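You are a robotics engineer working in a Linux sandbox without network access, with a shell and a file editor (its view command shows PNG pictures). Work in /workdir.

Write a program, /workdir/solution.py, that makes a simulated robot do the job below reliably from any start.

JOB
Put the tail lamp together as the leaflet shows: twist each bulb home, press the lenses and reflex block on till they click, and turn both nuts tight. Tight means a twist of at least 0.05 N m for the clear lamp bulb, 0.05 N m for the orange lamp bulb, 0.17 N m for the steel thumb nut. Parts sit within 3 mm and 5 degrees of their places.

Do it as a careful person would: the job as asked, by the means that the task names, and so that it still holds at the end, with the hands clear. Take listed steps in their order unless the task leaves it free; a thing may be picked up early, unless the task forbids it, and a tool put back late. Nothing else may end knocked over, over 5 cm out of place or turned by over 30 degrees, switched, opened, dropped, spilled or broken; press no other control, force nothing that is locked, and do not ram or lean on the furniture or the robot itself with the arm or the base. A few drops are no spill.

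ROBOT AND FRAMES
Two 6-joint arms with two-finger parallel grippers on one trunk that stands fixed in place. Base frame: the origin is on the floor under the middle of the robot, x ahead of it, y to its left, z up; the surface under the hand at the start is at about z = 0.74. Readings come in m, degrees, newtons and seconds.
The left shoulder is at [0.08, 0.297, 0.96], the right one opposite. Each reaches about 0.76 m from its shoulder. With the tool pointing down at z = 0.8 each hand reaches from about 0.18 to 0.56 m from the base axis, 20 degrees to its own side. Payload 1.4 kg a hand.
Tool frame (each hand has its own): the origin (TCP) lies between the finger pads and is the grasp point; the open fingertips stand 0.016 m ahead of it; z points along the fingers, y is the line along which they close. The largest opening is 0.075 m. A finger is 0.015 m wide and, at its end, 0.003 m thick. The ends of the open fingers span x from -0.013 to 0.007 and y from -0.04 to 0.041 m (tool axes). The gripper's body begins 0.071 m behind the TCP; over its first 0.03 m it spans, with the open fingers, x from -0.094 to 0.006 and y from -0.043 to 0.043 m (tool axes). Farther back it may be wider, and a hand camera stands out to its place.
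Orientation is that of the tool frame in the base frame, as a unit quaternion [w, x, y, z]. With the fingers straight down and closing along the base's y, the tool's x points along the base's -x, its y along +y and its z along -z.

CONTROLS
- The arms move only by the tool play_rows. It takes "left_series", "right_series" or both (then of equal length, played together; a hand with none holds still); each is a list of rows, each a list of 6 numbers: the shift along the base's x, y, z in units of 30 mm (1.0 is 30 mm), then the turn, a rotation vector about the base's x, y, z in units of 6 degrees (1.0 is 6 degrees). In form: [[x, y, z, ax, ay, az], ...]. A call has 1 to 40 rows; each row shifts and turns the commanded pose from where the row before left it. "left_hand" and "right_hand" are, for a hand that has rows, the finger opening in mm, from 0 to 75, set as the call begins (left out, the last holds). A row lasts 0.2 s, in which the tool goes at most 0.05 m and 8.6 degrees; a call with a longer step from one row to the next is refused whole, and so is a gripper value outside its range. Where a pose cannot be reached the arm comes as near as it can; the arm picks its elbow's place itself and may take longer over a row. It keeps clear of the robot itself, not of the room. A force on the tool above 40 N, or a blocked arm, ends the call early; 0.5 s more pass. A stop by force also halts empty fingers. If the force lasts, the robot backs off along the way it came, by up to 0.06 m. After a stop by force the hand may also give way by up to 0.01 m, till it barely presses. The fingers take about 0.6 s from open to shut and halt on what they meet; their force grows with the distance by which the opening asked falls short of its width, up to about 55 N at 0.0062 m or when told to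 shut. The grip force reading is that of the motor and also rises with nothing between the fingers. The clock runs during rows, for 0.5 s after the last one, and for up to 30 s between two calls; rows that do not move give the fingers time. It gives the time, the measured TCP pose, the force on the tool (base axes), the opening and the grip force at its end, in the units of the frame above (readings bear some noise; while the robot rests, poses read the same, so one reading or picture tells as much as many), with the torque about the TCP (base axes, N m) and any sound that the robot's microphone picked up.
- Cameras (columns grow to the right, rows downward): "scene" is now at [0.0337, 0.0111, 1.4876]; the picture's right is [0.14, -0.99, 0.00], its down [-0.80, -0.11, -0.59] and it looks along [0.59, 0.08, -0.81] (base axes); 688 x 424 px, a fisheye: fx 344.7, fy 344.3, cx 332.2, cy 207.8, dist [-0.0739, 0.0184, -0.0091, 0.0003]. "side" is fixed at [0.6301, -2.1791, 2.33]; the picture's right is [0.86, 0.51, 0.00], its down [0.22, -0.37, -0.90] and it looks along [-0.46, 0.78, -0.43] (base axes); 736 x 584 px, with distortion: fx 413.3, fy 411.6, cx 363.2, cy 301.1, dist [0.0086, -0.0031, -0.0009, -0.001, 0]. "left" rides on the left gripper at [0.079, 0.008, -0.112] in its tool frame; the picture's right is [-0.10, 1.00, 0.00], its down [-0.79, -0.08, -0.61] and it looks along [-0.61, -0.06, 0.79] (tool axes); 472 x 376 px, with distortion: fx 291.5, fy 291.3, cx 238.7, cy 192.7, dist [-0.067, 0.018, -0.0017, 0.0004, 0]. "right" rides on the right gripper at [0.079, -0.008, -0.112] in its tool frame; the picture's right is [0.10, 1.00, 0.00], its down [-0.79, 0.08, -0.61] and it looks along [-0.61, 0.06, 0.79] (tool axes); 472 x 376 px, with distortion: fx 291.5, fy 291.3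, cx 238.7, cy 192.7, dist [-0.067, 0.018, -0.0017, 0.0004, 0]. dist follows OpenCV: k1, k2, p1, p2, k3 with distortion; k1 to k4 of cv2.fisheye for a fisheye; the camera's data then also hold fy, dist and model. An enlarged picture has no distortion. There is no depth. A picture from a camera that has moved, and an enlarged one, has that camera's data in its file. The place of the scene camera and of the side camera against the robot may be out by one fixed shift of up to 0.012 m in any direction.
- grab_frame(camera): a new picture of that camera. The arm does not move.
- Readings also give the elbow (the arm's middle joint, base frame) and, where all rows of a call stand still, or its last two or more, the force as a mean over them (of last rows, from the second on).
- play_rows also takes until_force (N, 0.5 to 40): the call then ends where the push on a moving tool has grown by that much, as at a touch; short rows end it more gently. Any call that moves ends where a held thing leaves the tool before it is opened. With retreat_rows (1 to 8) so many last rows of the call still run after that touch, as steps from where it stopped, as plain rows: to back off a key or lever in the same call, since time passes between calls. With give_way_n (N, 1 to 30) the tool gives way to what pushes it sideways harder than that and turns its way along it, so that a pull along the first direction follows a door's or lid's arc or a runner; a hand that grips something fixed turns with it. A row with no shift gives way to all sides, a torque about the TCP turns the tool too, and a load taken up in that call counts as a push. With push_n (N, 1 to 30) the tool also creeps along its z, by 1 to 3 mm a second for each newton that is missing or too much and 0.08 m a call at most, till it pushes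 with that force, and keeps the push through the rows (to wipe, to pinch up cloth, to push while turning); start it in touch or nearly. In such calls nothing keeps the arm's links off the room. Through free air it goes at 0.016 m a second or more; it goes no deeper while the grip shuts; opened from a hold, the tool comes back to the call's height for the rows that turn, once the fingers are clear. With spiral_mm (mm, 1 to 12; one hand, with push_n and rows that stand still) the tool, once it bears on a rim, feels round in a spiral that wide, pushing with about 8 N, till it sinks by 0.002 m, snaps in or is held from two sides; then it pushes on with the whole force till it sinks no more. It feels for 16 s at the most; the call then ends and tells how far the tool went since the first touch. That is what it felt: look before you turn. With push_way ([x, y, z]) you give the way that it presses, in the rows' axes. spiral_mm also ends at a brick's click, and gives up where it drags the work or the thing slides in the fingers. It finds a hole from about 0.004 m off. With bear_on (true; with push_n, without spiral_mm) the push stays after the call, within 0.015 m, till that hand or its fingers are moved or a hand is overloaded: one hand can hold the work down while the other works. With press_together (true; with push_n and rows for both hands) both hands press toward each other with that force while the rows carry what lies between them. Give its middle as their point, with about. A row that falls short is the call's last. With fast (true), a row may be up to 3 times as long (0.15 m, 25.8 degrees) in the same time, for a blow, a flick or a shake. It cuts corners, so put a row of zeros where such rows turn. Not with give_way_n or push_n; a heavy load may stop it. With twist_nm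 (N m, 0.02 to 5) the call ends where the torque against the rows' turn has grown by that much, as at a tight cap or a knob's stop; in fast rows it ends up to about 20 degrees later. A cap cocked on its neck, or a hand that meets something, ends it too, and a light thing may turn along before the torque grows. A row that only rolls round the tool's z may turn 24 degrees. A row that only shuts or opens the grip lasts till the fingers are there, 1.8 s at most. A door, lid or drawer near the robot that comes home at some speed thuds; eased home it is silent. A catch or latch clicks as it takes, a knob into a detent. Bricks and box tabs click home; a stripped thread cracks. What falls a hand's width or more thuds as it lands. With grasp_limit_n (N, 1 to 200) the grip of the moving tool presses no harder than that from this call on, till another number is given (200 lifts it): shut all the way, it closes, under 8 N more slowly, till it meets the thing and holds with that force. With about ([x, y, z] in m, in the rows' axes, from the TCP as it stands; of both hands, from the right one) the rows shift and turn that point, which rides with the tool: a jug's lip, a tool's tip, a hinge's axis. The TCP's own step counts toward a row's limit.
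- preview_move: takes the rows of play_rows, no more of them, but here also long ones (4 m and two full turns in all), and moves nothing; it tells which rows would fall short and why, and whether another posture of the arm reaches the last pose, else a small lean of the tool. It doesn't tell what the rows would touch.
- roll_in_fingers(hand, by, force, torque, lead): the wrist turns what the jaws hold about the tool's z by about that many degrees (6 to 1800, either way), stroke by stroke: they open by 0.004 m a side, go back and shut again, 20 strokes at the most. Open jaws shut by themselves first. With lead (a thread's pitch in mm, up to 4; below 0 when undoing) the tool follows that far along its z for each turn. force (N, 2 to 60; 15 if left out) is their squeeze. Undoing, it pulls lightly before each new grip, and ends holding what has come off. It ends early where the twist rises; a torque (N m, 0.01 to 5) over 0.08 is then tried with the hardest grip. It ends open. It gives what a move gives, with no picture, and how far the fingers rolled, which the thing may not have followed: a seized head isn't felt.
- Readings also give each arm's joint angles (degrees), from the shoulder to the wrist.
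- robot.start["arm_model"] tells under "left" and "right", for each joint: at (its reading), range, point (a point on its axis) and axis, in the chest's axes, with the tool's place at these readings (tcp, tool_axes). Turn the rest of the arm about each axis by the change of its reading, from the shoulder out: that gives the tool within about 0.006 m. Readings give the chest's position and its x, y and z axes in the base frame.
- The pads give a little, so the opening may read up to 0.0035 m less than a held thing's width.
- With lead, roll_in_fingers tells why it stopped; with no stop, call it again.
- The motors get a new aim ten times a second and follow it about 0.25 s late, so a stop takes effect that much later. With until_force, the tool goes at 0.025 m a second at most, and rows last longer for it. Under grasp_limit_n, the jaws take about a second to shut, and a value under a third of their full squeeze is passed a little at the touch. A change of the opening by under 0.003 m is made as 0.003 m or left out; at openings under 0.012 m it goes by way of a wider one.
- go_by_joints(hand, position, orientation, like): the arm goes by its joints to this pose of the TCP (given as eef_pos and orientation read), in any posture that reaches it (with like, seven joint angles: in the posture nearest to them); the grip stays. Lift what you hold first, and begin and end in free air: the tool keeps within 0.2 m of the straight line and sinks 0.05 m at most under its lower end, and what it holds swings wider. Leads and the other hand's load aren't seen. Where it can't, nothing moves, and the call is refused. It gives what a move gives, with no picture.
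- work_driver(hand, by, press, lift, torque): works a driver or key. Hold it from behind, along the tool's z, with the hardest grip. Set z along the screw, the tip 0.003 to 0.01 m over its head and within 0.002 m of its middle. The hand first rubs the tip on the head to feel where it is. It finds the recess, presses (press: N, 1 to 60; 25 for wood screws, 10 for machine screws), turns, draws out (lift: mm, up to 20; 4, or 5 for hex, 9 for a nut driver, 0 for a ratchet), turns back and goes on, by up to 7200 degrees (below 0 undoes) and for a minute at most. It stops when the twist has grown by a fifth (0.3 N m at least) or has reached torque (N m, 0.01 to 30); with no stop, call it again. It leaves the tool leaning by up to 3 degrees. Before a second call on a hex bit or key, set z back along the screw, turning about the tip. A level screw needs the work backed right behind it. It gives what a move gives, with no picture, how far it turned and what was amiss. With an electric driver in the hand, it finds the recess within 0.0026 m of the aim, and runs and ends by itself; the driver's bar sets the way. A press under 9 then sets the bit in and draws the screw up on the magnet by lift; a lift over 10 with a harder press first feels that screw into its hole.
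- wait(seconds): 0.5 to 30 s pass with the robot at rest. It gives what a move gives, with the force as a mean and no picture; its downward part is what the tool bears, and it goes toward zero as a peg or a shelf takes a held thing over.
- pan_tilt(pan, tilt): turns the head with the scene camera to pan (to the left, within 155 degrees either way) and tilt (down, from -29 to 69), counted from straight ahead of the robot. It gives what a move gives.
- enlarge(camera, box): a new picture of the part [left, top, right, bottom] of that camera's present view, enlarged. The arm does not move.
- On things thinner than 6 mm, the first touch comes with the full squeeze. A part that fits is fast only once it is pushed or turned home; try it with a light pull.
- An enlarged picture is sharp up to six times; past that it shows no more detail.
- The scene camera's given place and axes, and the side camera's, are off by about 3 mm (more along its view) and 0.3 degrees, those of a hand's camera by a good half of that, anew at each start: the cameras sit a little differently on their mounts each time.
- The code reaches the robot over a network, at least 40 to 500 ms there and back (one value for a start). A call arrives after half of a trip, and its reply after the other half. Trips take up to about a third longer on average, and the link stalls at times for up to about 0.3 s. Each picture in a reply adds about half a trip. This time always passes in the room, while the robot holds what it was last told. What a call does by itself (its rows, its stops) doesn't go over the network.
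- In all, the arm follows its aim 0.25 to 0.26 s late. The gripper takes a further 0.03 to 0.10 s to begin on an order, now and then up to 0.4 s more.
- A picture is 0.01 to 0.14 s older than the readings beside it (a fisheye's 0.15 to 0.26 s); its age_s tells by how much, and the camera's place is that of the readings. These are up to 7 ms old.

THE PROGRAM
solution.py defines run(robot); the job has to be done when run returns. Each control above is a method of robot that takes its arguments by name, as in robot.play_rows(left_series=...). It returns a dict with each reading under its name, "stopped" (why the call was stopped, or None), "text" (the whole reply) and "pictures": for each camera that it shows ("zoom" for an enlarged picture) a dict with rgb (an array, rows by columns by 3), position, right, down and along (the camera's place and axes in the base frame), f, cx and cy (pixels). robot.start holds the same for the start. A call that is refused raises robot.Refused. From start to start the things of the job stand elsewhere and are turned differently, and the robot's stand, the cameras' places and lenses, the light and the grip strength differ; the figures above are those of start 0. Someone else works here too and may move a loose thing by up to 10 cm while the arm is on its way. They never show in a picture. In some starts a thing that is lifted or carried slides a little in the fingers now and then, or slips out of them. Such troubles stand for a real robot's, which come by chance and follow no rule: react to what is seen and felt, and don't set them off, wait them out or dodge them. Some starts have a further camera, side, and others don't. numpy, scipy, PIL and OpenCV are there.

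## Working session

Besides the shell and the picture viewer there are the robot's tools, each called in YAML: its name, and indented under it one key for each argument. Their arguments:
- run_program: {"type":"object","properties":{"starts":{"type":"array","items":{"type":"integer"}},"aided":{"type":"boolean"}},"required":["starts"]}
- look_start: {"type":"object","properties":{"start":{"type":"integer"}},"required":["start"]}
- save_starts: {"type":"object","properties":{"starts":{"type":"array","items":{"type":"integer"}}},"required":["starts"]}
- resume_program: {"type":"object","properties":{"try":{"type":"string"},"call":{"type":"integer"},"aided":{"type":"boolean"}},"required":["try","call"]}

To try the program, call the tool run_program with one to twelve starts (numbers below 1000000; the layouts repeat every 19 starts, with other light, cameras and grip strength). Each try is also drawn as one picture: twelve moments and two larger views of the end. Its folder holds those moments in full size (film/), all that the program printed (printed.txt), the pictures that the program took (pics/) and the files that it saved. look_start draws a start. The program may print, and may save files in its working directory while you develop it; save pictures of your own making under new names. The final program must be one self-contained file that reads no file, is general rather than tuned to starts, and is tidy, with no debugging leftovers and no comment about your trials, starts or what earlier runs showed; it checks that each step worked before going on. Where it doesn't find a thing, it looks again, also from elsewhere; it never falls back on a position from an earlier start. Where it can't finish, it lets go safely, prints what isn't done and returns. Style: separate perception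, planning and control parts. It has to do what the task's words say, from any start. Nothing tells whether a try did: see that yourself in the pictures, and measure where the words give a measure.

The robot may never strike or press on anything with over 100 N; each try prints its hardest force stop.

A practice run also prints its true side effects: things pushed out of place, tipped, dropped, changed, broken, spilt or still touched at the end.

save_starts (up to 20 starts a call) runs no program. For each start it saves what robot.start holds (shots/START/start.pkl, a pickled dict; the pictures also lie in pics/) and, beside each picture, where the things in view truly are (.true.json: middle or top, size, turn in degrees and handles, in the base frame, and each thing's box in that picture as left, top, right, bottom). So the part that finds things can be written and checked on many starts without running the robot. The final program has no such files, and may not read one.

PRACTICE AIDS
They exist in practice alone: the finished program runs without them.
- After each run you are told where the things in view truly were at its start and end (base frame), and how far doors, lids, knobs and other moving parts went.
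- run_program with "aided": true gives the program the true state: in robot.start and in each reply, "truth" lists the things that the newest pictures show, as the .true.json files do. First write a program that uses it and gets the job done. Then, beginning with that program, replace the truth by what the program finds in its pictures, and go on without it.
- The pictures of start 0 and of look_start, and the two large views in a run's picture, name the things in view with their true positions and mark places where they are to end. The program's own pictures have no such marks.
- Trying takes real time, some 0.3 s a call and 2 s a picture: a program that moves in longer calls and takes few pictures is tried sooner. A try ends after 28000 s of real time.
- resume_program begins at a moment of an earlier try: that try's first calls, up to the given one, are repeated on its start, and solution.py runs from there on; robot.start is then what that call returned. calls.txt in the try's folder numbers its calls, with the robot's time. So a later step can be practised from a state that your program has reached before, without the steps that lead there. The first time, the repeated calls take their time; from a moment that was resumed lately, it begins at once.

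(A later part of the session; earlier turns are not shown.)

```bash
cd /workdir && cat src/j_skills.py; ls runs/065_start900066 runs/065_start900066/st | head -30; ls runs/065_start900066/pics | wc -l
```

```text
# =============================================================================
# Control: what one hand does, guided by its camera
# =============================================================================

GRIP_FORCE = {"reflector": 45, "bulb": 45, "lens": 45, "block": 45, "nut": 200, "rim": 200, "plate": 200}
TIGHT_LAG = {"bulb": 1.7 * DEG, "nut": 2.8 * DEG}       # the wrist gives by a degree for 0.125 N m
TIGHT_TORQUE = 0.2
THREAD_LEAD = 1 * MM / (360 * DEG)
DRAG_FORCE = 4.0
MOUTH_TRIES = 1.7 * MM * np.array([0 * EX, 0 * EX, -EX, EX, EY, -EY])
STIR_FORCE = {"reflector": 2.0, "bulb": 1.2, "lens": 2.0, "block": 2.0, "nut": 1.4, "rim": 2.0}
# Poses from which a hand overlooks its side of the table: bearing, reach, height, lean, and turn aside.
LOOKOUTS = ((20, 0.26, 0.98, 0, 0), (20, 0.40, 0.95, 15, 0), (15, 0.52, 0.93, 30, 0), (8, 0.48, 0.93, 25, -65),
            (-20, 0.52, 0.93, 30, 0), (-35, 0.40, 0.95, 15, 0), (-35, 0.27, 0.98, 0, 0))


class Hand:
    """An arm with its camera. Each skill checks its outcome and raises a Mishap if that is amiss."""

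    def __init__(self, link, bench, side):
        self.link, self.bench = link, bench
        self.arm = Arm(link, side)
        self.eye = HandEye(link, bench, self.arm)
        self.parked = False

    def travel(self, goal, opening=None):
        path = plan_path(self.bench, self.arm, goal, max(opening or 0, self.arm.opening))
        if path is None:
            raise Mishap(f"the {self.arm.side} hand has no free way")
        self.parked = False
        self.arm.follow(path, opening=opening)
        self.arm.check_unhindered()

    def approach(self, goal, opening=None, focus=None):
        self.travel(goal, opening)
        if focus and len(LIES[focus.kind]) > 1:
            self.eye.check_lie(focus)
        self.eye.check_surroundings(focus)

    def outstretched(self, bearing, reach, height, lean=0.0, aside=0.0):
        """A pose of the tool at some bearing and reach from the arm's root."""
        place = self.arm.kinematics.root * [1, 1, 0] + turn(EZ * bearing) @ [reach, 0, height]
        return leaning(place, bearing + aside, lean)

    def park(self):
        """Takes the arm out of the way of the other one and of the scene camera."""
        if not self.parked:
            self.travel(self.outstretched(88 * DEG * self.arm.mirror, 0.26, 0.98))
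            self.parked = True

    def calibrate(self):
        """Learns where the camera and the tool truly are, from a few looks at the plate."""
        plate, mounted = self.bench.plate, False
        way = plate.position - self.arm.kinematics.root
        for reach, height, lean, aside in ((0.42, 0.93, 15, 0), (0.47, 0.89, 25, 25), (0.44, 0.88, 15, -25)):
            self.travel(self.outstretched(np.arctan2(way[1], way[0]), reach, height, lean * DEG, aside * DEG), WIDEST)
            mounted = mounted or self.eye.learn_mount()
            self.eye.locate(plate)

    def scout(self, kind):
        """Looks over the table from one place after another, as long as a thing of some kind is missing."""
        outward = self.arm.mirror * DEG
        for bearing, reach, height, lean, aside in LOOKOUTS:
            if kind in dict(self.bench.missing()):
                self.travel(self.outstretched(bearing * outward, reach, height, lean * DEG, aside * outward), WIDEST)
                self.eye.look_for_missing()

    def close_in(self, focus, local, heights, tolerance, spot=PAD):
        """Comes down by these heights over a pose in the focus' frame till a spot of the tool is right above it."""
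        arm = self.arm
        for height in heights:
            goal, tool = shifted(focus.frame @ local, EZ * height), arm.tool
            miss = carry(goal, spot) - carry(tool, spot)
            aligned = np.linalg.norm(difference(goal, tool)[1]) < 0.8 * DEG
            if aligned and np.linalg.norm(miss[:2]) < tolerance and abs(miss[2]) < 1.5 * MM + height / 20:
                return
            if arm.solve(goal)[1] < -5 * DEG:
                raise Mishap(f"the {focus.kind} is out of the {arm.side} hand's reach")
            arm.creep(shifted(tool, miss) if aligned else goal)
            arm.check_unhindered()
            self.eye.locate(focus)

    def pick(self, hop):
        arm, thing = self.arm, hop.thing
        focus = self.bench.plate if thing in self.bench.fitted else thing
        take = inverse(focus.frame) @ thing.frame @ hop.take
        self.approach(shifted(focus.frame @ take, EZ * 50 * MM), hop.opening, focus)
        self.close_in(focus, take, np.array([28, 26, 24]) * MM, 2 * MM)
        focus.doubt = 0.2 * MM      # from farther down, its heading shows less well
        self.close_in(focus, take, np.array([1, 0, 0]) * MM, 1.2 * MM)
        if np.linalg.norm(difference(focus.frame @ take, arm.tool)[0]) > 8 * MM:
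            raise Mishap(f"the fingers do not get to the {thing.kind}")
        arm.set_fingers(0, GRIP_FORCE[thing.kind])
        if abs(arm.opening + 1 * MM - hop.grasp.width) > 3 * MM:
            arm.set_fingers(hop.opening)
            raise Mishap(f"the fingers missed the {thing.kind}")
        grip = inverse(arm.tool) @ thing.frame
        arm.held, arm.grip = thing, shifted(grip, -EY * carry(grip @ hop.take, PAD)[1])
        self.bench.unseat(thing)
        thing.scouted = False
        arm.rise(25 * MM)
        self.eye.inspect()

    def let_go(self, opening, frame):
        """Leaves the held part, which is then taken to lie at a frame."""
        arm, thing = self.arm, self.arm.held
        thing.frame, thing.doubt, arm.held = frame, 3 * MM, None
        arm.follow([arm.tool], pause=0)     # takes the strain out of the joints
        arm.set_fingers(opening)
        arm.rise(40 * MM)

    def put_down(self, places):
        arm = self.arm
        frame, opening = self._plan_leave(places)
        goal = frame @ inverse(arm.grip)
        self.approach(shifted(goal, EZ * 60 * MM))
        self.bench.hazards.append(frame[:3, 3])     # in case that the way down is blocked
        arm.follow(straight(arm.tool, shifted(goal, EZ * 15 * MM), 9 * MM))
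        arm.creep(shifted(goal, -EZ * 1.5 * MM))
        self.bench.hazards.pop()
        self.let_go(opening, settled(arm.held.at(frame)))

    def _plan_leave(self, places):
        plan = plan_leave(self.bench, self.arm, places)
        if plan is None:
            raise Mishap(f"the {self.arm.held.kind} cannot be brought to its place with this grip")
        return plan

    def insert(self, seat):
        """Brings the held part down into a seat and leaves it there."""
        arm, thing, base, levels = self.arm, self.arm.held, self.bench.first(seat.base), seat.levels
        frame, opening = self._plan_leave([self.bench.place_of(seat)])
        local = shifted(inverse(base.frame) @ frame, -EZ * levels.release)
        self.travel(shifted(base.frame @ local @ inverse(arm.grip), EZ * levels.entry))
        self.eye.locate(base)
        self.eye.inspect()
        self.close_in(base, local @ inverse(arm.grip), [levels.entry - 3 * MM], 3 * MM, arm.grip[:3, 3])
        for mouth in levels.mouths:
            self._pass_mouth(base, shifted(local, EZ * mouth))
        self._lower(base, shifted(local, EZ * levels.release))
        self.let_go(opening, shifted(base.frame @ local, EZ * levels.rest))

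    def _miss(self, base, local):
        """How far the held part's foot is from a pose in the base's frame."""
        return (self.arm.tool @ self.arm.grip - base.frame @ local)[:3, 3]

    def _pass_mouth(self, base, local):
        """Lines the held part up just above a mouth and works it in; failing that, a little to each side."""
        arm = self.arm

        def inside(depth):
            self.eye.locate(base)
            self.eye.inspect()
            miss = self._miss(base, local)
            return miss[2] < -depth and np.linalg.norm(miss[:2]) < 4.5 * MM

        for aside in MOUTH_TRIES:
            aim = shifted(local, turn(EZ * (heading(arm.tool) - heading(base.frame))) @ aside)
            self.close_in(base, aim @ inverse(arm.grip), np.array([5, 3.5, 2.5, 2]) * MM, 1 * MM, arm.grip[:3, 3])
            arm.creep(shifted(arm.tool, -self._miss(base, aim) - EZ * 5.5 * MM), 3 * MM)
            if inside(3.5 * MM):
                return
            self._stir(base, aim, 3.5 * MM)
            if inside(2.6 * MM):
                return
            arm.rise(10 * MM)
            self.eye.locate(base)
        raise Mishap(f"the {arm.held.kind} does not go into its seat")

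    def _lower(self, base, local):
        """Takes the held part on down to a pose in the base's frame, and works it loose where it sticks."""
        arm = self.arm
        for push, enough in np.array([(2, 1.8), (6, 1.8), (7, 1.8), (12, 4), (20, 4)]) * MM:
            if (height := self._miss(base, local)[2]) < enough:
                break
            if push > 6 * MM:
                self._stir(base, shifted(local, EZ * height), min(height - 1 * MM, 3.5 * MM))
            goal = shifted(base.frame @ local, np.r_[self._miss(base, local)[:2] / 2, -push])
            arm.follow(straight(arm.tool, goal @ inverse(arm.grip), 4 * MM))
            self.eye.locate(base)
        *aside, height = self._miss(base, local)
        if height > 4 * MM or np.linalg.norm(aside) > 6 * MM:
            raise Mishap(f"the {arm.held.kind} does not go down into its seat")

    def _stir(self, base, local, depth):
        """Bears lightly on a mouth, twisting and feeling round in growing circles, till the part sinks or slides."""
        arm, foot = self.arm, base.frame @ local
        angles, twist = np.arange(10) * np.pi / 4, min(2 * MM / arm.held.shape.radius, 2.5 * DEG)
        for aside in np.geomspace(0.45, STIR_FORCE[arm.held.kind], 6):
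            tools = np.array([turned(foot, EZ * twist * np.sin(0.55 * angle)) for angle in angles]) @ inverse(arm.grip)
            forces = aside * np.column_stack([np.cos(angles), np.sin(angles), 0 * angles]) - (1.7 + aside) * EZ
            arm.push(tools, arm.grip[:3, 3], forces, pause=0)
            miss = self._miss(base, local)
            if miss[2] < -depth or np.linalg.norm(miss[:2]) > 4 * MM:
                break
            angles += 10 * np.pi / 4
        else:
            arm.push(foot @ inverse(arm.grip), arm.grip[:3, 3], np.outer([3.5, 4.5, 5], -EZ))
        arm.push(foot @ inverse(arm.grip), arm.grip[:3, 3], np.outer([2], -EZ), pause=0)

    def withdraw(self):
        """Gets clear of the work after a mishap, and puts down what is held."""
        arm = self.arm
        if not arm.held and arm.squeezing:
            arm.set_fingers(arm.opening + 6 * MM)
        if arm.tool[2, 3] < TABLE + 0.1:
            arm.rise(40 * MM)
        arm.restate()
        if arm.held:
            self.put_down(free_places(self.bench, arm.held) or [arm.held.frame])

    def check_seated(self, seat, height):
        """Makes sure that the part in a seat stands straight, and no higher than this."""
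        thing, plate = seat.thing, self.bench.plate
        local = inverse(plate.frame) @ thing.frame
        try:
            self.eye.locate(thing, spread(np.array([0.7, 0.7, 3]) * MM, np.array([2, 2, 0.5]) * DEG))
            seen = inverse(plate.frame) @ thing.frame
        finally:
            thing.frame = plate.frame @ local
        if seen[2, 3] > height + 3 * MM or angle_between(seen[:3, 2], EZ) > 8 * DEG:
            raise Mishap(f"the {seat.name} does not sit as it should")

    def drag(self, drag):
        """Bears on a part with a fingertip and draws it along the table."""
        arm, thing = self.arm, drag.thing
        self.approach(shifted(thing.frame @ drag.take, EZ * 35 * MM), WIDEST, thing)
        self.close_in(thing, drag.take, np.array([10, 6, 5]) * MM, 2 * MM, drag.spot)
        start, bearing = thing.frame @ drag.take, -DRAG_FORCE * EZ
        path = straight(start, shifted(start, drag.pull), 4 * MM)
        arm.push(start, drag.spot, np.outer([0, 0.4, 0.7, 1], bearing), pause=0)
        self.bench.forget(thing)
        arm.push(np.array(path), drag.spot, [bearing + 0.5 * DRAG_FORCE * unit(drag.pull)] * len(path))
        arm.push(arm.tool, drag.spot, np.outer([0.7, 0.3, 0], bearing), pause=0)
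        arm.rise(35 * MM)

    def press(self, tool, strengths):
        """Presses ever harder with the shut fingers at this pose; tells whether something clicked."""
        arm, plate = self.arm, self.bench.plate
        local = inverse(plate.frame) @ tool
        self.approach(shifted(tool, EZ * 25 * MM), 0.0, plate)
        self.close_in(plate, local, np.array([6, 4]) * MM, 2 * MM, FINGERTIP)
        arm.creep(shifted(plate.frame @ local, -EZ * 3 * MM), 4 * MM)
        for forces in itertools.pairwise((1, *strengths)):
            arm.push(arm.tool, FINGERTIP, np.outer(np.linspace(*forces, 5)[1:], -EZ), pause=3)
            if clicked := self.link.has_heard("snap"):
                break
        arm.push(arm.tool, FINGERTIP, np.outer([10, 5, 2, 0], -EZ))
        arm.rise(30 * MM)
        return clicked

    def twist(self, seat, stroke, most):
        """Turns a seated part clockwise, stroke by stroke; tells whether it got tight."""
        arm, thing, plate = self.arm, seat.thing, self.bench.plate

        def arc(start, end, lift=0.0):
            bearings = np.linspace(start, end, int(abs(end - start) / (7.5 * DEG)) + 2)[1:]
            return [shifted(twisting_tool(thing, bearing, stroke.lean), EZ * lift) for bearing in bearings]

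        self.approach(arc(stroke.start, stroke.start, 40 * MM)[0], stroke.opening, plate)
        self.close_in(plate, inverse(plate.frame) @ arc(stroke.start, stroke.start)[0], [22 * MM, 20 * MM], 1.5 * MM)
        tight, gripped, total, resisted = False, True, 0.0, 0
        while gripped and not tight and total < most:
            if total:
                arm.follow(arc(stroke.end, stroke.start, 2 * MM))
                self.eye.locate(plate)
            self.close_in(plate, inverse(plate.frame) @ arc(stroke.start, stroke.start)[0], [1 * MM] * 2, 2 * MM)
            arm.creep(arc(stroke.start, stroke.start)[0])
            arm.set_fingers(0, GRIP_FORCE[thing.kind])
            if gripped := arm.opening > 15 * MM:
                room = thing.position[2] - TABLE - seat.levels.home
                tight, angle = self._stroke(arc, stroke, TIGHT_LAG[thing.kind], warily=room < 0.1 * MM)
                resisted = resisted + 1 if arm.reading("wrist_torque")[2] > TIGHT_TORQUE else 0
                tight |= resisted > 2       # weak fingers slide round a part that is tight
                total += max(angle, 5 * DEG)
                thing.frame = shifted(thing.frame, -EZ * (room if tight else min(room, THREAD_LEAD * angle)))
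            arm.set_fingers(stroke.opening)
        arm.rise(35 * MM)
        return tight

    def _stroke(self, arc, stroke, tight_lag, warily):
        """Turns the gripped part freely, and by small steps where it resists. Tells if it is tight, and the angle."""
        arm, bearing, small_steps = self.arm, stroke.start, 8 * warily
        while bearing > stroke.end + 1e-6:
            if small_steps:
                goal = max(bearing - 2.5 * DEG, stroke.end)
                arm.follow(arc(bearing, goal, -1 * MM), pause=2)
                bearing, small_steps = goal, small_steps - 1
            elif arm.follow(arc(bearing, stroke.end, -1 * MM), twist_nm=0.12):
                bearing, small_steps = bearing + wrap(heading(arm.tool) + np.pi - bearing), 8
            else:
                bearing = stroke.end
            if arm.lag > tight_lag:     # late in a stroke, and with no torque, the wrist may just be at its limit
                angle = stroke.start - bearing
                return arm.reading("wrist_torque")[2] > TIGHT_TORQUE or angle < 20 * DEG, angle
        return False, stroke.start - bearing
runs/065_start900066:
cal.txt
calls.txt
film
film.png
log.txt
pics
printed.txt
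solution.py
st

runs/065_start900066/st:
0000_state.pkl
0002_scene.pkl
0013_state.pkl
0015_eye.pkl
0017_eye.pkl
0019_eye.pkl
0020_state.pkl
0023_eye.pkl
0025_eye.pkl
0027_eye.pkl
0028_state.pkl
0029_scene.pkl
0032_eye.pkl
0034_eye.pkl
0036_eye.pkl
0038_eye.pkl
0041_eye.pkl
0043_eye.pkl
878
```

```bash
cd /workdir && grep -n -E '^ ?44[2-9] |^ ?45[0-4] ' runs/065_start900066/log.txt | cut -c1-330; sed -n 440,456p runs/065_start900066/calls.txt; ls runs/065_start900066/st | grep -E '^04[3-6]'; cat src/h_arm.py
```

```text
300: 444   702    inspect lens x1 sup 0.89 [-0.1  0.3  0. ] [-0.1 -1.   0.2] op 57.3 T[431.  -45.5  50. ] tilt 1 est[432.1 -39.8  50.7] 
301: 444   702   INSERT right BACK lens
302: 445   708   MISHAP something is in the right hand's way
303: 446   709   PUT_DOWN right
440 699.1 s play_rows
441 699.2 s enlarge
442 700.7 s play_rows
443 701.9 s play_rows
444 702.0 s enlarge
445 708.3 s play_rows
446 709.1 s go_by_joints
447 713.7 s play_rows
448 713.8 s enlarge
449 715.7 s play_rows
450 717.7 s play_rows
451 718.7 s play_rows
452 719.8 s play_rows
453 721.4 s play_rows
454 728.5 s play_rows
455 728.5 s enlarge
456 728.6 s enlarge
0430_state.pkl
0431_scene.pkl
0434_eye.pkl
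0436_eye.pkl
0438_eye.pkl
0440_eye.pkl
0443_eye.pkl
0445_state.pkl
0454_scene.pkl
0464_scene.pkl
0464_state.pkl
0467_eye.pkl
0469_eye.pkl
# =============================================================================
# Control: the arms
# =============================================================================


class Mishap(Exception):
    """A step that went otherwise than planned."""


class Link:
    """The line to the robot: keeps the newest readings and what has been heard."""

    def __init__(self, robot):
        self.robot, self.readings, self.heard = robot, dict(robot.start), ""

    def call(self, name, **arguments):
        try:
            reply = getattr(self.robot, name)(**arguments)
        except self.robot.Refused as refusal:
            raise Mishap(f"{name} was refused: {refusal}") from refusal
        self.readings.update(reply)
        self.heard += str(reply.get("heard", ""))
        return reply

    def has_heard(self, sound):
        """Whether there was such a sound since this was last asked."""
        heard, self.heard = sound in self.heard, self.heard.replace(sound, "")
        return heard


class Calibration:
    """Kalman filter for the way from an arm's readings to where its tool truly is.

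    Its state: an offset for each joint, the sag of four joints under their load, the place of the
    arm's root, and a rest that holds only near the posture in which it was seen."""

    REST = np.r_[[0.7 * MM] * 3, [0.2 * DEG] * 3]
    PLAY = 0.8 * MM
    MASSES = (1.2, 0.8, 0.4, 0.8)       # at the elbow, the two wrist joints and in the gripper

    def __init__(self, kinematics):
        self.kinematics = kinematics
        self.state = np.r_[np.zeros(6), np.array([0.05, 0.02, 0.35, 0.05]) * DEG, np.zeros(12)]
        self.covariance = np.diag(np.r_[np.array([0.7, 1.0, 1.0, 2.0, 2.0, 2.0]) * DEG,
                                        np.array([0.04, 0.05, 0.3, 0.3]) * DEG,
                                        [6 * MM] * 2, 3 * MM, [0.3 * DEG] * 3, self.REST] ** 2)
        self.seen_at = np.zeros(6)

    def loads(self, joints):
        tool, points, axes = self.kinematics.chain(joints)
        masses = zip(self.MASSES, (points[2], points[3], points[4], points[5] + 0.07 * tool[:3, 2]), (2, 3, 4, 6))
        moments = sum(mass * (place - points) * (np.arange(6) < count)[:, None] for mass, place, count in masses)
        return np.sum(axes * np.cross(moments, -9.8 * EZ), axis=1)[1:5]

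    def offsets(self, joints):
        return self.state[:6] + np.r_[0, self.state[6:10] * self.loads(joints), 0]

    def nearness(self, joints):
        return np.exp(-np.linalg.norm(joints - self.seen_at) / (60 * DEG))

    @property
    def root(self):
        return small_motion(self.state[10:16], self.kinematics.root)

    def true_pose(self, read):
        joints = self.kinematics.solve(read)[0]
        tool = self.root @ self.kinematics.forward(joints + self.offsets(joints))
        return small_motion(self.state[16:] * self.nearness(joints), tool[:3, 3]) @ tool

    def read_pose(self, tool):
        joints = self.kinematics.solve(inverse(self.root) @ tool)[0]
        rest = self.state[16:] * self.nearness(joints - self.offsets(joints))
        joints = self.kinematics.solve(inverse(self.root) @ small_motion(-rest, tool[:3, 3]) @ tool)[0]
        return self.kinematics.forward(joints - self.offsets(joints - self.offsets(joints)))

    def _sensitivity(self, joints):
        """Moves the filter's rest to this posture; gives the tool's shift and turn for a change of state."""
        keep = np.r_[np.ones(16), np.full(6, 0.97 * self.nearness(joints))]
        self.state = self.state * np.r_[np.ones(16), np.full(6, self.nearness(joints))]
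        self.covariance = (self.covariance * np.outer(keep, keep)
                           + np.diag(np.r_[np.zeros(16), self.REST ** 2] * (1 - keep ** 2)))
        self.seen_at = joints
        true = joints + self.offsets(joints)
        jacobian, root = self.kinematics.jacobian(true), np.eye(6)
        root[:3, 3:] = np.cross(np.eye(3), self.kinematics.forward(true)[:3, 3] - self.kinematics.root).T
        return np.hstack([jacobian, jacobian[:, 1:5] * self.loads(joints), root, np.eye(6)])

    def doubt(self, read):
        """Covariance of the true pose about the TCP, after a move."""
        self.covariance[16:19, 16:19] += np.eye(3) * self.PLAY ** 2
        sensitivity = self._sensitivity(self.kinematics.solve(read)[0])
        return sensitivity @ self.covariance @ sensitivity.T

    def learn(self, read, seen, information):
        """Takes in that the tool was seen at this pose."""
        for final in (False, True):
            sensitivity = self._sensitivity(self.kinematics.solve(read)[0])
            doubt = sensitivity @ self.covariance @ sensitivity.T
            gain = self.covariance @ sensitivity.T @ np.linalg.inv(doubt)
            self.state = self.state + gain @ np.concatenate(difference(seen, self.true_pose(read)))
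            if final:
                left = np.linalg.inv(np.linalg.inv(doubt) + information)
                self.covariance = self.covariance - gain @ (doubt - left) @ gain.T


class Arm:
    """One arm: what it reads, where it truly is, and its plain moves."""

    SLACK = np.array([0.25, 0.42, 0.15, 0.12, 0.18, 0.16]) * DEG     # by which friction makes the joints trail
    BACKLASH = np.array([0.15, 0, 0, 0, 0, 0]) * DEG
    STIFFNESS = np.array([80.0, 80, 80, 10, 10, 10])                 # N m a radian

    def __init__(self, link, side):
        self.link, self.side = link, side
        self.kinematics = Kinematics(side)
        self.mirror = self.kinematics.mirror
        self.calibration = Calibration(self.kinematics)
        self.command = self.measured                        # the pose last sent
        self.aim = self.kinematics.solve(self.command)[0]   # the joints that were meant by it
        self.squeezing = False
        self.held, self.grip = None, None                   # the thing in the fingers, and its pose in tool axes

    def reading(self, name):
        return self.link.readings[f"{self.side}_{name}"]

    @property
    def measured(self):
        w, x, y, z = self.reading("orientation")
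        return pose(self.reading("eef_pos"), Rotation.from_quat([x, y, z, w]).as_matrix())

    @property
    def joints(self):
        """The joints by the motors' readings, less the gears' backlash."""
        motors = self.kinematics.solve(self.measured)[0]
        return np.clip(self.aim, motors - self.BACKLASH, motors + self.BACKLASH)

    @property
    def read(self):
        return self.kinematics.forward(self.joints)

    @property
    def tool(self):
        return self.calibration.true_pose(self.read)

    @property
    def opening(self):
        return self.reading("opening")

    @property
    def lag(self):
        """By how much the hand stays behind its aim in a clockwise turn."""
        return difference(self.read, self.kinematics.forward(self.aim))[1][2]

    def solve(self, tools):
        """Joints and their room for true poses."""
        offsets = self.calibration.offsets(np.array([0, 45, 70, 45, 0, 0]) * DEG)
        return self.kinematics.solve(inverse(self.calibration.root) @ tools, offsets)

    def nearest_joints(self, tool):
        return self.kinematics.within_limits(self.solve(tool)[0], -5 * DEG)

    def forward(self, joints):
        return self.calibration.root @ self.kinematics.forward(joints)

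    def screens(self):
        """The parts of the robot that this hand's camera sees."""
        tool = self.tool
        return [Thing("hand", FINGERS[side], tool @ pose(EY * side * self.opening / 2), 1.2 * MM)
                for side in (-1, 1)] + [Thing("hand", PALM, tool, 2 * MM), CHEST]

    def _exerting(self, joints, spot, force):
        """What the soft joints have to be told so that, standing thus, a spot of the tool exerts a force."""
        wrench = np.r_[force, np.cross(self.kinematics.forward(joints)[:3, :3] @ spot, force)]
        return joints + wrench @ self.kinematics.jacobian(joints) / self.STIFFNESS

    def _braced(self, joints):
        """The same for bearing the held thing; only the plate is heavy enough to matter."""
        if self.held and self.held.kind == "plate":
            joints = self._exerting(joints, self.grip[:3, 3], PLATE_WEIGHT * EZ)
        return self.kinematics.within_limits(joints, 0.5 * DEG)

    def drive(self, aims, opening=None, pause=1, **options):
        """Leads the joints through these readings, a row each. Tells whether a twist ended the move."""
        rows = []
        for aim in aims:
            aim = self.kinematics.within_limits(aim, 0.5 * DEG)
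            slack = self.SLACK * np.clip((aim - self.aim) / (0.02 * DEG), -1, 1)
            command = self.kinematics.forward(self._braced(aim) + slack)
            shift, angle = difference(command, self.command)
            count = int(max(np.linalg.norm(shift) / 0.049, np.linalg.norm(angle) / (8.5 * DEG))) + 1
            rows += [(np.r_[shift / 0.03, angle / (6 * DEG)] / count).tolist()] * count
            self.command, self.aim = command, aim
        rows += [[0.0] * 6] * pause
        if opening is not None:
            options[f"{self.side}_hand"] = float(np.clip(opening, 0, WIDEST) / MM)
        for first in range(0, len(rows), 40):
            before = self.opening
            reply = self.link.call("play_rows", **{f"{self.side}_series": rows[first:first + 40]}, **options)
            trouble = reply["stopped"] or ("a pose is out of reach" if aims and "out of reach" in reply["text"] else "")
            if self.held and ("left the tool" in trouble or self.opening < min(before / 2, 8 * MM)):
                trouble, self.held = f"the {self.held.kind} slipped out of the fingers", None
            if trouble:
                self.command, self.aim = self.measured, self.kinematics.solve(self.measured)[0]
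                if "torque grew" in trouble:
                    return True
                raise Mishap(trouble)
        return False

    def detour(self, tool, opening):
        """How far a true pose has to be moved forward to clear the robot's chest, by its readings too."""
        skin = laden_skin(self, opening)
        return max(depth_in_chest(carry(frame, skin)) for frame in (tool, self.calibration.read_pose(tool)))

    def follow(self, tools, trim=False, **options):
        """Leads the tool through true poses; with trim, its present miss is made up for."""
        shift, angle = np.multiply(difference(self.kinematics.forward(self.aim), self.read), trim)
        reads = [turned(shifted(self.calibration.read_pose(tool), shift + EX * self.detour(tool, self.opening)), angle)
                 for tool in tools]
        return self.drive([self.kinematics.solve(read)[0] for read in reads], **options)

    def check_unhindered(self):
        """Makes sure that nothing keeps the hand beside or above its aim."""
        x, y, z = difference(self.read, self.kinematics.forward(self.aim))[0]
        if np.linalg.norm([x, y, max(z, 0)]) > 18 * MM:
            raise Mishap(f"something is in the {self.side} hand's way")

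    def restate(self):
        """Tells the robot the commanded pose outright, since the rows lose track of it in a stop."""
        x, y, z, w = Rotation.from_matrix(self.command[:3, :3]).as_quat().tolist()
        with contextlib.suppress(Mishap):
            self.link.call("go_by_joints", hand=self.side, position=self.command[:3, 3].tolist(),
                           orientation=[w, x, y, z], like=list(self.reading("joint angles")))

    def creep(self, goal, stride=6 * MM):
        """A short, straight and exact move."""
        self.follow(straight(self.tool, goal, stride), trim=True)

    def rise(self, height):
        self.follow(straight(self.tool, shifted(self.tool, EZ * height), 10 * MM), pause=0)

    def set_fingers(self, opening, force=200):
        self.squeezing = opening == 0
        self.drive([], opening, pause=2, grasp_limit_n=force)

    def push(self, tools, spot, forces, pause=1):
        """With the tool stopped at a pose, or led through poses, exerts these forces, a row each, with a spot of it."""
        self.drive([self._exerting(self.kinematics.solve(self.calibration.read_pose(tool))[0], spot, force)
                    for tool, force in zip(np.broadcast_to(tools, (len(forces), 4, 4)), forces)], pause=pause)
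```

```bash
cd /workdir && cat dev/lib.py; cat dev/dbg.py; cat dev/ed.py; cat dev/build.py
```

```text
import os; os.environ['OMP_NUM_THREADS']='1'; os.environ['OPENBLAS_NUM_THREADS']='1'
import glob,pickle,time,sys,json
for f in sorted(glob.glob('/workdir/src/*.py')): exec(compile(open(f).read(),f,'exec'))
np.set_printoptions(precision=1,suppress=True,linewidth=200)
cv2.setNumThreads(1)
def cam_frame(p):
    U,_,V=np.linalg.svd(np.stack([p['right'],p['down'],p['along']],1)); return pose(p['position'],U@V)
def read_pose(r,s):
    w,x,y,z=r[s+'_orientation']; return pose(r[s+'_eef_pos'],Rotation.from_quat([x,y,z,w]).as_matrix())
SETS=[*range(19,37),56]
def load(s): return pickle.load(open(f'/workdir/data/s{s}.pkl','rb'))
def overlay(view,things,screens=(),k=1,colour=(0,255,0),im=None):
    if im is None: im=cv2.resize(np.ascontiguousarray(view.rgb[...,::-1]).astype(np.uint8),None,fx=k,fy=k,interpolation=cv2.INTER_CUBIC if k>1 else cv2.INTER_AREA)
    o=Outline(view,things,screens)
    for p in (view.project(o.points)[0]+.5)*k-.5: cv2.circle(im,(int(round(p[0])),int(round(p[1]))),0 if k<2 else 1,colour,-1)
    return im
def grid(ims,cols):
    H=max(i.shape[0] for i in ims); W=max(i.shape[1] for i in ims); M=np.zeros((-(-len(ims)//cols)*H,cols*W,3),np.uint8)
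    for k,i in enumerate(ims): M[k//cols*H:k//cols*H+i.shape[0],k%cols*W:k%cols*W+i.shape[1]]=i
    return M
import sys,glob
# usage: dbg.py "stop='lens',mishaps=1" : debug build
src='\n\n\n'.join(open(f).read().strip('\n') for f in sorted(glob.glob('/workdir/src/*.py'))+['/workdir/dev/z_debug.py']+sys.argv[2:])+'\nCONFIG=dict(%s)\n'%sys.argv[1]+"CONFIG.update(CONFIG.get('per',{}).get(int(os.getcwd().split('start')[-1].split('_')[0]),{}))\n"
compile(src,'s','exec'); open('/workdir/solution.py','w').write(src)
import glob
def sub(f,a,b,n=1):
    f=glob.glob('/workdir/src/%s*'%f)[0] if len(f)==1 else f
    s=open(f).read(); assert a in s,(f,a); open(f,'w').write(s.replace(a,b,n))
def span(f,a,b,new):
    f=glob.glob('/workdir/src/%s*'%f)[0] if len(f)==1 else f
    s=open(f).read(); i=s.index(a); j=s.index(b,i+1) if b else len(s); open(f,'w').write(s[:i]+new+s[j:])
import sys,glob
# usage: build.py [files...]: concatenates into solution.py
fs=sys.argv[1:] or sorted(glob.glob('/workdir/src/*.py'))
open('/workdir/solution.py','w').write('\n\n\n'.join(open(f).read().strip('\n') for f in fs)+'\n')
compile(open('/workdir/solution.py').read(),'s','exec')
```

```bash
cd /workdir && cat src/g_plan.py
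```

```text
# =============================================================================
# Planning: grasps, the way of a part to its seat, and the arm's paths
# =============================================================================

WIDEST = 0.075
GAPS = ((15 * MM, 0.0), (8 * MM, 0.8))      # how much wider than a part the fingers open, and the cost of that
SNUG_GAPS = ((5 * MM, 1.6), (3.2 * MM, 3.2))  # enough for letting go
HOP_COST, BLIND_COST, STRADDLE_COST = 3.0, 5.0, 12.0
DROOP = 0.08        # how far a carried part may hang below its path, in parts of its radius
# Where to leave a toppled nut on its way: a hand can turn it by 80 degrees, and it falls the rest.
RIGHTING_LIES = [(tilt, range(0, 360, 30)) for tilt in (10, 90, 100)]
PLATE_SHIFTS = ((20 * MM, 0), (37 * MM, 0), (110 * MM, 22), (220 * MM, 26))      # to put it nearer, and the cost


@dataclass(eq=False)
class Grasp:
    """A way to hold a part: the tool's poses in the part's frame, all alike by the part's symmetry."""
    tools: np.ndarray
    width: float
    cost: float = 0.0
    seats: bool = True      # whether the part can be seated while so held


def leaning(point, bearing, lean, pad=(0, 0, 0)):
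    """The tool, leant from the vertical towards a bearing, with a spot of its pads at a point."""
    return pose(point, turn(EZ * bearing) @ turn(-EY * lean) @ DOWN) @ pose(np.negative(pad))


def fingertips_at(point, bearing, lean):
    """The tool with its lowest corner as high as a point and the end of its pads right above that."""
    lowest = max(9 * np.cos(lean) + x * np.sin(lean) for x in (-3, 7.5)) * MM
    return leaning(np.add(point, EZ * lowest), bearing, lean, PAD)


@functools.cache
def grasps_of(kind):
    def around(tool, cants=(0,)):
        return np.vstack([spins(kind) @ turned(tool, np.cross(tool[:3, 1], EZ) * cant * DEG) for cant in cants])

    leans = np.arange(-20, 51, 5) * DEG
    if kind == "bulb":
        lying, glass = inverse(resting(SHAPES[kind], turn(EY * BULB_TILT * DEG))), EZ * GLASS_MIDDLE * MM
        across = [Grasp(around(leaning(glass, 0, lean, PAD)), 25 * MM, seats=abs(lean) < 1)
                  for lean in np.r_[-130:-50:10, -50:51:5, 60:131:10] * DEG]
        askew = [Grasp(around(pose(glass, lying[:3, :3]) @ leaning(0, bearing * DEG, lean, PAD)), 25 * MM, 3.0, False)
                 for bearing in (-20, 20, -160, 160) for lean in leans[::2]]
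        endwise = [Grasp(around(lying @ fingertips_at(EZ * (TABLE + 3 * MM), bearing * DEG, lean)), 48 * MM, 1.5, False)
                   for bearing in (-90, 90) for lean in leans[::2]]
        return across + askew + endwise
    if kind == "reflector":
        return [Grasp(around(leaning(EZ * 18 * MM, 0, lean, PAD)), 49.5 * MM) for lean in np.arange(-35, 51, 5) * DEG]
    if kind == "nut":
        lying = inverse(resting(SHAPES[kind], turn(EY * np.pi / 2)))
        righting = [Grasp(around(leaning(EZ * height * MM, 0, lean * DEG, PAD + EZ * 4 * MM)), 21 * MM, cost, False)
                    for height, cost, some in ((10.5, 3.0, range(-135, 136, 10)), (6.0, 4.0, (-135, 145)))
                    for lean in some]
        endwise = [Grasp(around(lying @ fingertips_at(EZ * (TABLE + 2 * MM), bearing * DEG, lean)), 16 * MM, 3.0, False)
                   for bearing in (-90, 90) for lean in leans[1::2]]
        return [Grasp(around(fingertips_at(EZ * 3 * MM, 0, lean)), 21 * MM) for lean in leans] + righting + endwise
    if kind == "lens":
        return [Grasp(around(fingertips_at(np.array([-back, 0, height]) * MM, 0, lean)), 57.6 * MM, cost, not back)
                for back, height, cost in ((0, 27, 0.0), (0, 36, 0.5), (0, 45, 1.2), (0, 51.5, 4.5),
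                                           (18, 44, 1.7), (24, 48, 3.5))
                for lean in np.r_[-20:66:5, 68] * DEG]
    if kind == "block":
        return [Grasp(around(fingertips_at(EZ * 11 * MM, bearing * DEG, lean), (0, -4, 4)), width * MM)
                for bearing, width in ((0, 57.6), (90, 23.6)) for lean in leans]
    if kind == "plate":
        return [Grasp(around(fingertips_at(np.array([BAYS[2], 0, 21]) * MM, bearing * DEG, lean)), 20.2 * MM)
                for bearing in range(0, 360, 15) for lean in leans]
    return [Grasp(around(fingertips_at(np.array([x, -side * back, 2]) * MM, side * 90 * DEG, lean)),
                  width * MM, back / 25, seats=x > 150)
            for x, width in ((161.3, 42.9), (-162.3, 40.9)) for side in (-1, 1) for back in (0, 18) for lean in leans]


def reach_cost(arm, tools, least_room=1 * DEG):
    """How awkward each pose is for an arm that comes down to it from above; infinite out of reach."""
    raised = tools.copy()
    raised[..., 2, 3] += 0.07
    joints, room = arm.solve(tools)
    room = np.minimum(room, arm.solve(raised)[1])
    slant = np.arccos(np.clip(-tools[..., 2, 2], -1, 1))
    cost = (3 * np.exp(-np.maximum(room, least_room) / (4 * DEG)) + (slant / (45 * DEG)) ** 2
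            + 0.3 * (joints[..., 5] / (90 * DEG)) ** 2)
    return np.where(room > least_room, cost, np.inf)


def lies_free(bench, terrain, thing, places, level=-1):
    """For each of some poses, whether a part so placed is on the table and keeps a level of margin to all else."""
    places, edges = np.reshape(places, (-1, 4, 4)), ConvexHull(bench.table).equations
    skin = np.vstack(skin_of(thing.shape, 14))
    points = (skin @ places[:, :3, :3].transpose(0, 2, 1) + places[:, None, :3, 3]) * [1, 1, 0] + EZ * (TABLE + MM / 2)
    free = ((terrain.headroom(points, level) > 0) & (points[..., 0] > CHEST_FRONT)).all(1)
    free[free] = (points[free][..., :2] @ edges[:, :2].T + edges[:, 2] < -0.03).all((1, 2))
    return free


def free_places(bench, thing):
    """Poses on bare table in which a part could be put down on its way."""
    terrain, places = Terrain(bench, [thing]), []
    spots = list(itertools.product(np.arange(0.24, 0.68, 0.04), np.arange(-0.7, 0.7, 0.04), [0]))
    for tilt, headings in RIGHTING_LIES if thing.kind == "nut" and thing.frame[2, 2] < 0.9 else LIES[thing.kind][:1]:
        for rotation in turns_of(tilt, sorted({angle // 15 * 15 for angle in headings})):
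            frames = np.tile(resting(thing.shape, rotation), (len(spots), 1, 1))
            frames[:, :3, 3] += spots
            places += list(frames[lies_free(bench, terrain, thing, frames)])
    return places


@dataclass
class Hop:
    """One pick and one placement: into a seat, or (with no seat) onto the table."""
    cost: float
    thing: Thing
    arm: "Arm"
    grasp: Grasp
    take: np.ndarray        # the tool in the part's frame as it is picked up
    opening: float
    seat: Seat
    place: np.ndarray
    leave: np.ndarray       # the tool in the frame of the place


class Router:
    """Finds the cheapest chain of hops that brings a part into one of some seats, or to one of some places.

    A stop is a place of the part, a hold is an arm with a grasp. Room for the hand is looked
    at only for the stops that a cheapest chain would use."""

    def __init__(self, bench, arms, thing, shunned, seats=(), places=(), ignored=()):
        self.thing, self.terrain = thing, Terrain(bench, [thing, *ignored])
        self.holds = [(arm, grasp) for arm in arms for grasp in grasps_of(thing.kind)]
        stops = [(seat, bench.place_of(seat)) for seat in seats]
        stops += [(None, place) for place in itertools.compress(places, lies_free(bench, self.terrain, thing, places))]
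        self.goals = list(range(1, len(stops) + 1))
        stops += [(seat, bench.place_of(seat)) for seat in bench.free_holes() if thing.kind == "bulb"]
        stops += [(None, place) for place in free_places(bench, thing)]
        self.seats = [None] + [seat for seat, _ in stops]
        self.places = np.array([thing.frame] + [place for _, place in stops])
        self.costs = np.stack([self._reach(arm, grasp) for arm, grasp in self.holds], axis=1)
        self.costs[np.outer(list(map(bool, self.seats)), [not grasp.seats for _, grasp in self.holds])] = np.inf
        self.shunned, self.details = shunned, {}

    def _reach(self, arm, grasp):
        rows = np.einsum("pi,tij->ptj", self.places[:, 2, :3], grasp.tools[:, :3, :3])
        stops, ways = np.nonzero((np.abs(rows[..., 1]) < 0.2) & (rows[..., 2] < -0.35))
        costs = np.full(rows.shape[:2], np.inf)
        tools = self.places[stops] @ grasp.tools[ways]
        costs[stops, ways] = np.where(clears_table(tools, grasp.width, arm.mirror), reach_cost(arm, tools), np.inf)
        return costs.min(1) + grasp.cost

    def _examine(self, stop):
        """Replaces the hopeful costs at a stop by the true ones."""
        self.details[stop] = {}
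        for index in np.flatnonzero(np.isfinite(self.costs[stop])):
            arm, grasp = self.holds[index]
            tools = self.places[stop] @ grasp.tools
            reach = (reach_cost(arm, tools) + grasp.cost + 8 * np.abs(tools[:, 2, 1])
                     + self.terrain.blindness(tools) * (BLIND_COST if self.seats[stop] else 1.0))
            for tool in self.shunned:
                reach += 2 * (np.abs(tools - tool).max((1, 2)) < 0.25)
            seated = stop in self.goals and bool(self.seats[stop])
            ways = np.flatnonzero(np.isfinite(reach) & (np.abs(tools[:, 2, 1]) < (0.03 if seated else 0.2)))
            options = [(np.inf, 0, 0)]
            if seated:
                tools[:, 2, 3] += 2 * MM
                reach[ways] += STRADDLE_COST * self.terrain.straddling(tools[ways], grasp.width, arm.mirror)
            for gap, price in SNUG_GAPS if seated else GAPS:
                opening = min(grasp.width + gap, WIDEST)
                costs = reach[ways] + price + self.terrain.crowding(tools[ways], opening, arm.mirror)
                options += zip(costs, ways, itertools.repeat(opening))
            self.costs[stop, index], *self.details[stop][index] = min(options)

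    def _cheapest_chain(self):
        """Cost, stops and first hold of the cheapest chain by the costs known so far."""
        remaining = np.full(len(self.places), np.inf)
        remaining[self.goals] = 0
        for _ in range(4):
            leaving = self.costs + remaining[:, None]
            taking = self.costs + leaving.min(0) + HOP_COST
            remaining = np.minimum(remaining, taking.min(1))
        stops = [0]
        while stops[-1] not in self.goals and np.isfinite(remaining[0]):
            stops.append(leaving[:, taking[stops[-1]].argmin()].argmin())
        return remaining[0], stops, taking[0].argmin()

    def first_hop(self, limit=np.inf):
        """The first hop of the cheapest chain, or None if none costs less than the limit."""
        while True:
            cost, self.chain, index = self._cheapest_chain()
            if cost >= limit:
                return None
            fresh = [stop for stop in self.chain if stop not in self.details]
            if not fresh:
                break
            for stop in fresh:
                self._examine(stop)
        stop, (arm, grasp) = self.chain[1], self.holds[index]
        (take, opening), (leave, _) = self.details[0][index], self.details[stop][index]
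        return Hop(cost, self.thing, arm, grasp, grasp.tools[take], opening,
                   self.seats[stop], self.places[stop], grasp.tools[leave])


class Planner:
    """Decides which thing to move next, and how."""

    def __init__(self, bench, arms):
        self.bench, self.arms = bench, arms
        self.shunned = []       # poses of the tool in which something went amiss

    def route(self, thing, limit=np.inf, **goals):
        return Router(self.bench, self.arms, thing, self.shunned, **goals).first_hop(limit)

    def next_move(self, seats):
        """A hop or a drag that leads towards filling one of these seats, or None."""
        wanted = {thing: [seat for seat in seats if (seat.kind, seat.colour) == (thing.kind, thing.colour)]
                  for thing in self.bench.parts}
        parts, move = [thing for thing in wanted if wanted[thing]], None
        for thing in parts:
            move = self.route(thing, move.cost if move else np.inf, seats=wanted[thing]) or move
        for thing in parts:
            move = move or self._make_room(thing, seats=wanted[thing]) or plan_drag(self.bench, self.arms, thing)
        return move

    def _make_room(self, thing, **goals):
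        """A hop that takes another loose part out of a thing's way."""
        others = [other for other in self.bench.parts if other is not thing and other.kind != "rim"]
        hop = self.route(thing, ignored=others, **goals)
        if hop is None:
            return None
        hand = hand_skin(hop.opening, hop.arm.mirror)[0]
        needed = np.vstack([carry(thing.frame @ hop.take, hand), carry(hop.place @ hop.leave, hand),
                            carry(hop.place, np.vstack(skin_of(thing.shape, 14)))])

        def gap(other):
            return np.linalg.norm(needed - other.middle, axis=1).min() - other.shape.radius

        for other in sorted((other for other in others if gap(other) < 10 * MM), key=gap):
            places = [place for place in free_places(self.bench, other) if gap(other.at(place)) > 45 * MM]
            if clearing := self.route(other, places=places):
                return clearing
        return None

    def _late_holds(self):
        """For each seat of the later steps: the tool's poses on the plate that clear the earlier parts, with costs."""
        model, holds = Bench(), []
        model.things = [self.bench.plate]
        for seat in model.seats:
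            if seat.kind not in ("reflector", "bulb"):
                terrain, place = Terrain(model), model.place_of(seat, seat.levels.release + 2 * MM)
                grasps = [grasp for grasp in grasps_of(seat.kind) if grasp.seats]
                tools = np.vstack([inverse(model.plate.frame) @ place @ grasp.tools for grasp in grasps])
                costs = np.hstack([grasp.cost + terrain.crowding(place @ grasp.tools, grasp.width + 4 * MM, 1)
                                   for grasp in grasps])
                holds.append((tools[np.isfinite(costs)], costs[np.isfinite(costs)]))
            model.things.append(Thing(seat.kind, SHAPES[seat.kind], model.place_of(seat, seat.levels.home)))
        return holds

    def _awkwardness(self, plates):
        """For each pose of the plate, how hard the arms find it to reach the seats of the later steps."""
        return sum(np.min([reach_cost(arm, plates[:, None] @ tools) + costs for arm in self.arms], (0, 2), initial=40)
                   for tools, costs in self._late_holds)

    def _plate_places(self):
        """The best poses for the plate close to where it was found."""
        bench, plate = self.bench, self.bench.plate
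        steps = list(itertools.product(PLATE_SHIFTS, range(0, 360, 15), (0, -4, 4, -10, 10, -16, 16)))
        moved = [shifted(turned(plate.frame, EZ * angle * DEG), turn(EZ * way * DEG) @ EX * length)
                 for (length, _), way, angle in steps]
        places = np.array([plate.frame, *moved])
        small = [thing for thing in bench.things if thing.kind not in ("rack", "rim")]
        free = np.r_[True, lies_free(bench, Terrain(bench, small), PLATE_ROOM, places[1:], 3)]
        costs = self._awkwardness(places[free]) + np.array([0] + [step[0][1] for step in steps])[free]
        return places[free][costs < costs.min() + 1]

    def prepare(self):
        """A hop that leads towards having the bare plate a little nearer, if its seats are out of easy reach."""
        plate = self.bench.plate
        if self.bench.fitted:
            return None
        now, *better = self._awkwardness(np.array([plate.frame, *self._plate_places]))
        if now < min(better) + 8 and lies_free(self.bench, Terrain(self.bench, [plate]), plate, plate.frame, 0)[0]:
            return None
        return self.route(plate, places=self._plate_places) or self._make_room(plate, places=self._plate_places)


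@dataclass
class Drag:
    """A pull with one tip of the open fingers, hooked over a part that is too far away to be gripped."""
    cost: float
    thing: Thing
    arm: "Arm"
    take: np.ndarray        # the tool in the part's frame
    spot: np.ndarray
    pull: np.ndarray


def plan_drag(bench, arms, thing):
    """The best way to draw a part nearer. The hand is canted for it, as it reaches farthest so."""
    terrain, drags = Terrain(bench, [thing]), []
    postures = np.array(list(itertools.product((0, -8, 8), range(54, 73, 2), (-90, -70, -50, -40, 40, 50, 70, 90))))
    rolls = abs(thing.frame[2, 2]) < 0.5     # and would so get out from under the finger in a long pull
    spots = FINGERTIP - np.outer(np.sign(postures[:, 2]), EY) * (WIDEST / 2 + 2.5 * MM)
    for arm, body in itertools.product(arms, thing.shape.solids[-2 if thing.kind == "rim" else -1:]):
        middle = np.r_[carry(thing.frame, body.middle)[:2], thing.corners[:, 2].max()]
        way = (middle - arm.kinematics.root) * [1, 1, 0]
        if np.linalg.norm(way) < 0.6 or middle[1] * arm.mirror < -0.1:
            continue
        point = middle + unit(way) * (body.extent(unit(way) @ thing.frame[:3, :3]) + 3 * MM)
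        tools = np.array([leaning(point, np.arctan2(way[1], way[0]) + aside, lean)
                          @ pose(rotation=turn(EZ * roll)) @ pose(-spot)
                          for (aside, lean, roll), spot in zip(postures * DEG, spots)])
        slope = -tools[:, 2, 2] - FINGER_TAPER * np.abs(tools[:, 2, 1])
        for angle in (0, -25, 25):
            costs = reach_cost(arm, tools) - 60 * slope
            crowding = terrain.crowding(tools, WIDEST, arm.mirror)
            for length in np.array([8] if rolls else [15, 30, 45, 60]) * MM:
                pull = -turn(EZ * angle * DEG) @ unit(way) * length
                if not lies_free(bench, terrain, thing, shifted(thing.frame, pull), 1)[0]:
                    break
                crowding = np.maximum(crowding, terrain.crowding(pose(pull) @ tools, WIDEST, arm.mirror))
                best = (costs + crowding).argmin()
                drags.append(Drag(costs[best] + crowding[best] + 150 * pull @ unit(way), thing, arm,
                                  inverse(thing.frame) @ tools[best], spots[best], pull))
    return min((drag for drag in drags if np.isfinite(drag.cost)), key=lambda drag: drag.cost, default=None)


def plan_leave(bench, arm, places):
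    """How best to leave the held part at one of some places: the part's pose there and the opening, or None."""
    terrain, options = Terrain(bench, [arm.held]), []
    frames = (np.reshape(places, (-1, 1, 4, 4)) @ spins(arm.held.kind)).reshape(-1, 4, 4)
    tools = frames @ inverse(arm.grip)
    reach = (reach_cost(arm, tools, -2.5 * DEG) + 8 * np.abs(tools[:, 2, 1]) + BLIND_COST * terrain.blindness(tools)
             + 5 * np.linalg.norm(tools[:, :3, 3] - arm.tool[:3, 3], axis=1))
    best = np.argsort(reach)[:min(np.isfinite(reach).sum(), 150)]
    if not len(best):
        return None
    tools[:, 2, 3] += 2 * MM
    reach[best] += STRADDLE_COST * terrain.straddling(tools[best], arm.opening, arm.mirror)
    for gap, price in GAPS + SNUG_GAPS:
        opening = min(arm.opening + gap, WIDEST)
        there, above = (terrain.crowding(pose(EZ * lift) @ tools[best], opening, arm.mirror) for lift in (0, 6 * MM))
        costs = reach[best] + price + np.minimum(there, above + 20 + gap / MM)
        options.append((costs.min(), frames[best[costs.argmin()]], opening))
    cost, frame, opening = min(options, key=lambda option: option[0])
    return (frame, opening) if np.isfinite(cost) else None


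def plan_path(bench, arm, goal, opening):
    """Poses that lead the hand up, over everything and down to a goal, no higher and no more bowed than need be."""
    terrain, start = Terrain(bench, [arm.held]), arm.tool
    skin, clearance = laden_skin(arm, opening), 6 * MM + (DROOP * arm.held.shape.radius if arm.held else 0)
    for bow, height in itertools.product((0, 0.05, 0.1), min(start[2, 3], goal[2, 3]) + np.arange(0, 0.2, 0.012)):
        first, last = (arm.nearest_joints(shifted(end, EZ * max(height - end[2, 3], 0))) for end in (start, goal))
        rows = int(np.linalg.norm((last - first) / (np.array([4, 4, 6, 8, 8, 8]) * DEG))) + 1
        tools = np.array([arm.forward(joints) for joints in np.linspace(first, last, 4 * rows + 1)])
        tools[:, 0, 3] -= bow * np.sqrt(1 - np.linspace(-1, 1, len(tools)) ** 2)
        points = skin @ tools[:, :3, :3].transpose(0, 2, 1) + tools[:, None, :3, 3]
        free = (terrain.headroom(points, -1).min() > clearance and points[..., 2].min() > TABLE + 20 * MM
                and not depth_in_chest(points - CHEST_MARGIN).any())
        if free and (not bow or arm.solve(tools)[1].min() > 0):
            return [*straight(start, tools[0], 15 * MM), *tools[::4], *straight(tools[-1], goal, 12 * MM)]
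    return None


@dataclass
class Stroke:
    """A clockwise turn of the hand about an upright axis, from one bearing to a lower one."""
    cost: float
    arm: "Arm"
    opening: float
    lean: float
    start: float
    end: float


def twisting_tool(thing, bearing, lean):
    if thing.kind == "bulb":
        return leaning(thing.position + EZ * GLASS_MIDDLE * MM, bearing, lean, PAD)
    return fingertips_at(thing.position + EZ * 3 * MM, bearing, lean)


def plan_stroke(bench, arms, seat, opening, wanted):
    """The best stroke for twisting the part in a seat home; it need not be longer than wanted."""
    terrain, step = Terrain(bench, [seat.thing]), 4 * DEG
    thing = seat.thing.at(bench.place_of(seat, seat.levels.home))
    bearings, strokes = np.arange(-np.pi, np.pi, step), []
    for arm, lean in itertools.product(arms, np.arange(0, 46, 5) * DEG):
        tools = np.array([twisting_tool(thing, bearing, lean) for bearing in bearings])
        reach = reach_cost(arm, tools)
        tools[:, 2, 3] += 3 * MM
        costs = reach + terrain.crowding(tools, opening, arm.mirror)
        for index in np.flatnonzero(np.isfinite(costs)):        # a detour would drag the lamp along
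            costs[index] += arm.detour(shifted(tools[index], -EX * 10 * MM), opening) / MM
        for count in range(6, int(wanted / step) + 2):
            worst = ndimage.maximum_filter1d(costs, count, mode="constant", cval=np.inf, origin=-(count // 2))
            first = worst.argmin()
            cost = worst[first] + 3 * wanted / ((count - 1) * step) + abs(lean - 14 * DEG)
            strokes.append(Stroke(cost, arm, opening, lean, bearings[first] + (count - 1) * step, bearings[first]))
    return min((stroke for stroke in strokes if np.isfinite(stroke.cost)), key=lambda s: s.cost, default=None)


def plan_press(bench, arms, thing, point):
    """The arm and pose for pressing down on a point of a part with shut fingers."""
    terrain, options = Terrain(bench, [thing]), []
    tools = np.array([leaning(point, bearing * DEG, lean * DEG, FINGERTIP)
                      for bearing in range(-120, 121, 10) for lean in range(5, 46, 5)])
    for arm in arms:
        lever = np.linalg.norm((tools[:, :3, :3] @ [0.044, 0, 0.25])[:, :2], axis=1)
        costs = reach_cost(arm, tools) + terrain.crowding(tools, 0.0, arm.mirror) + 20 * lever
        options.append((costs.min(), arm, tools[costs.argmin()]))
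    cost, arm, tool = min(options, key=lambda option: option[0])
    return (arm, tool) if np.isfinite(cost) else None
```

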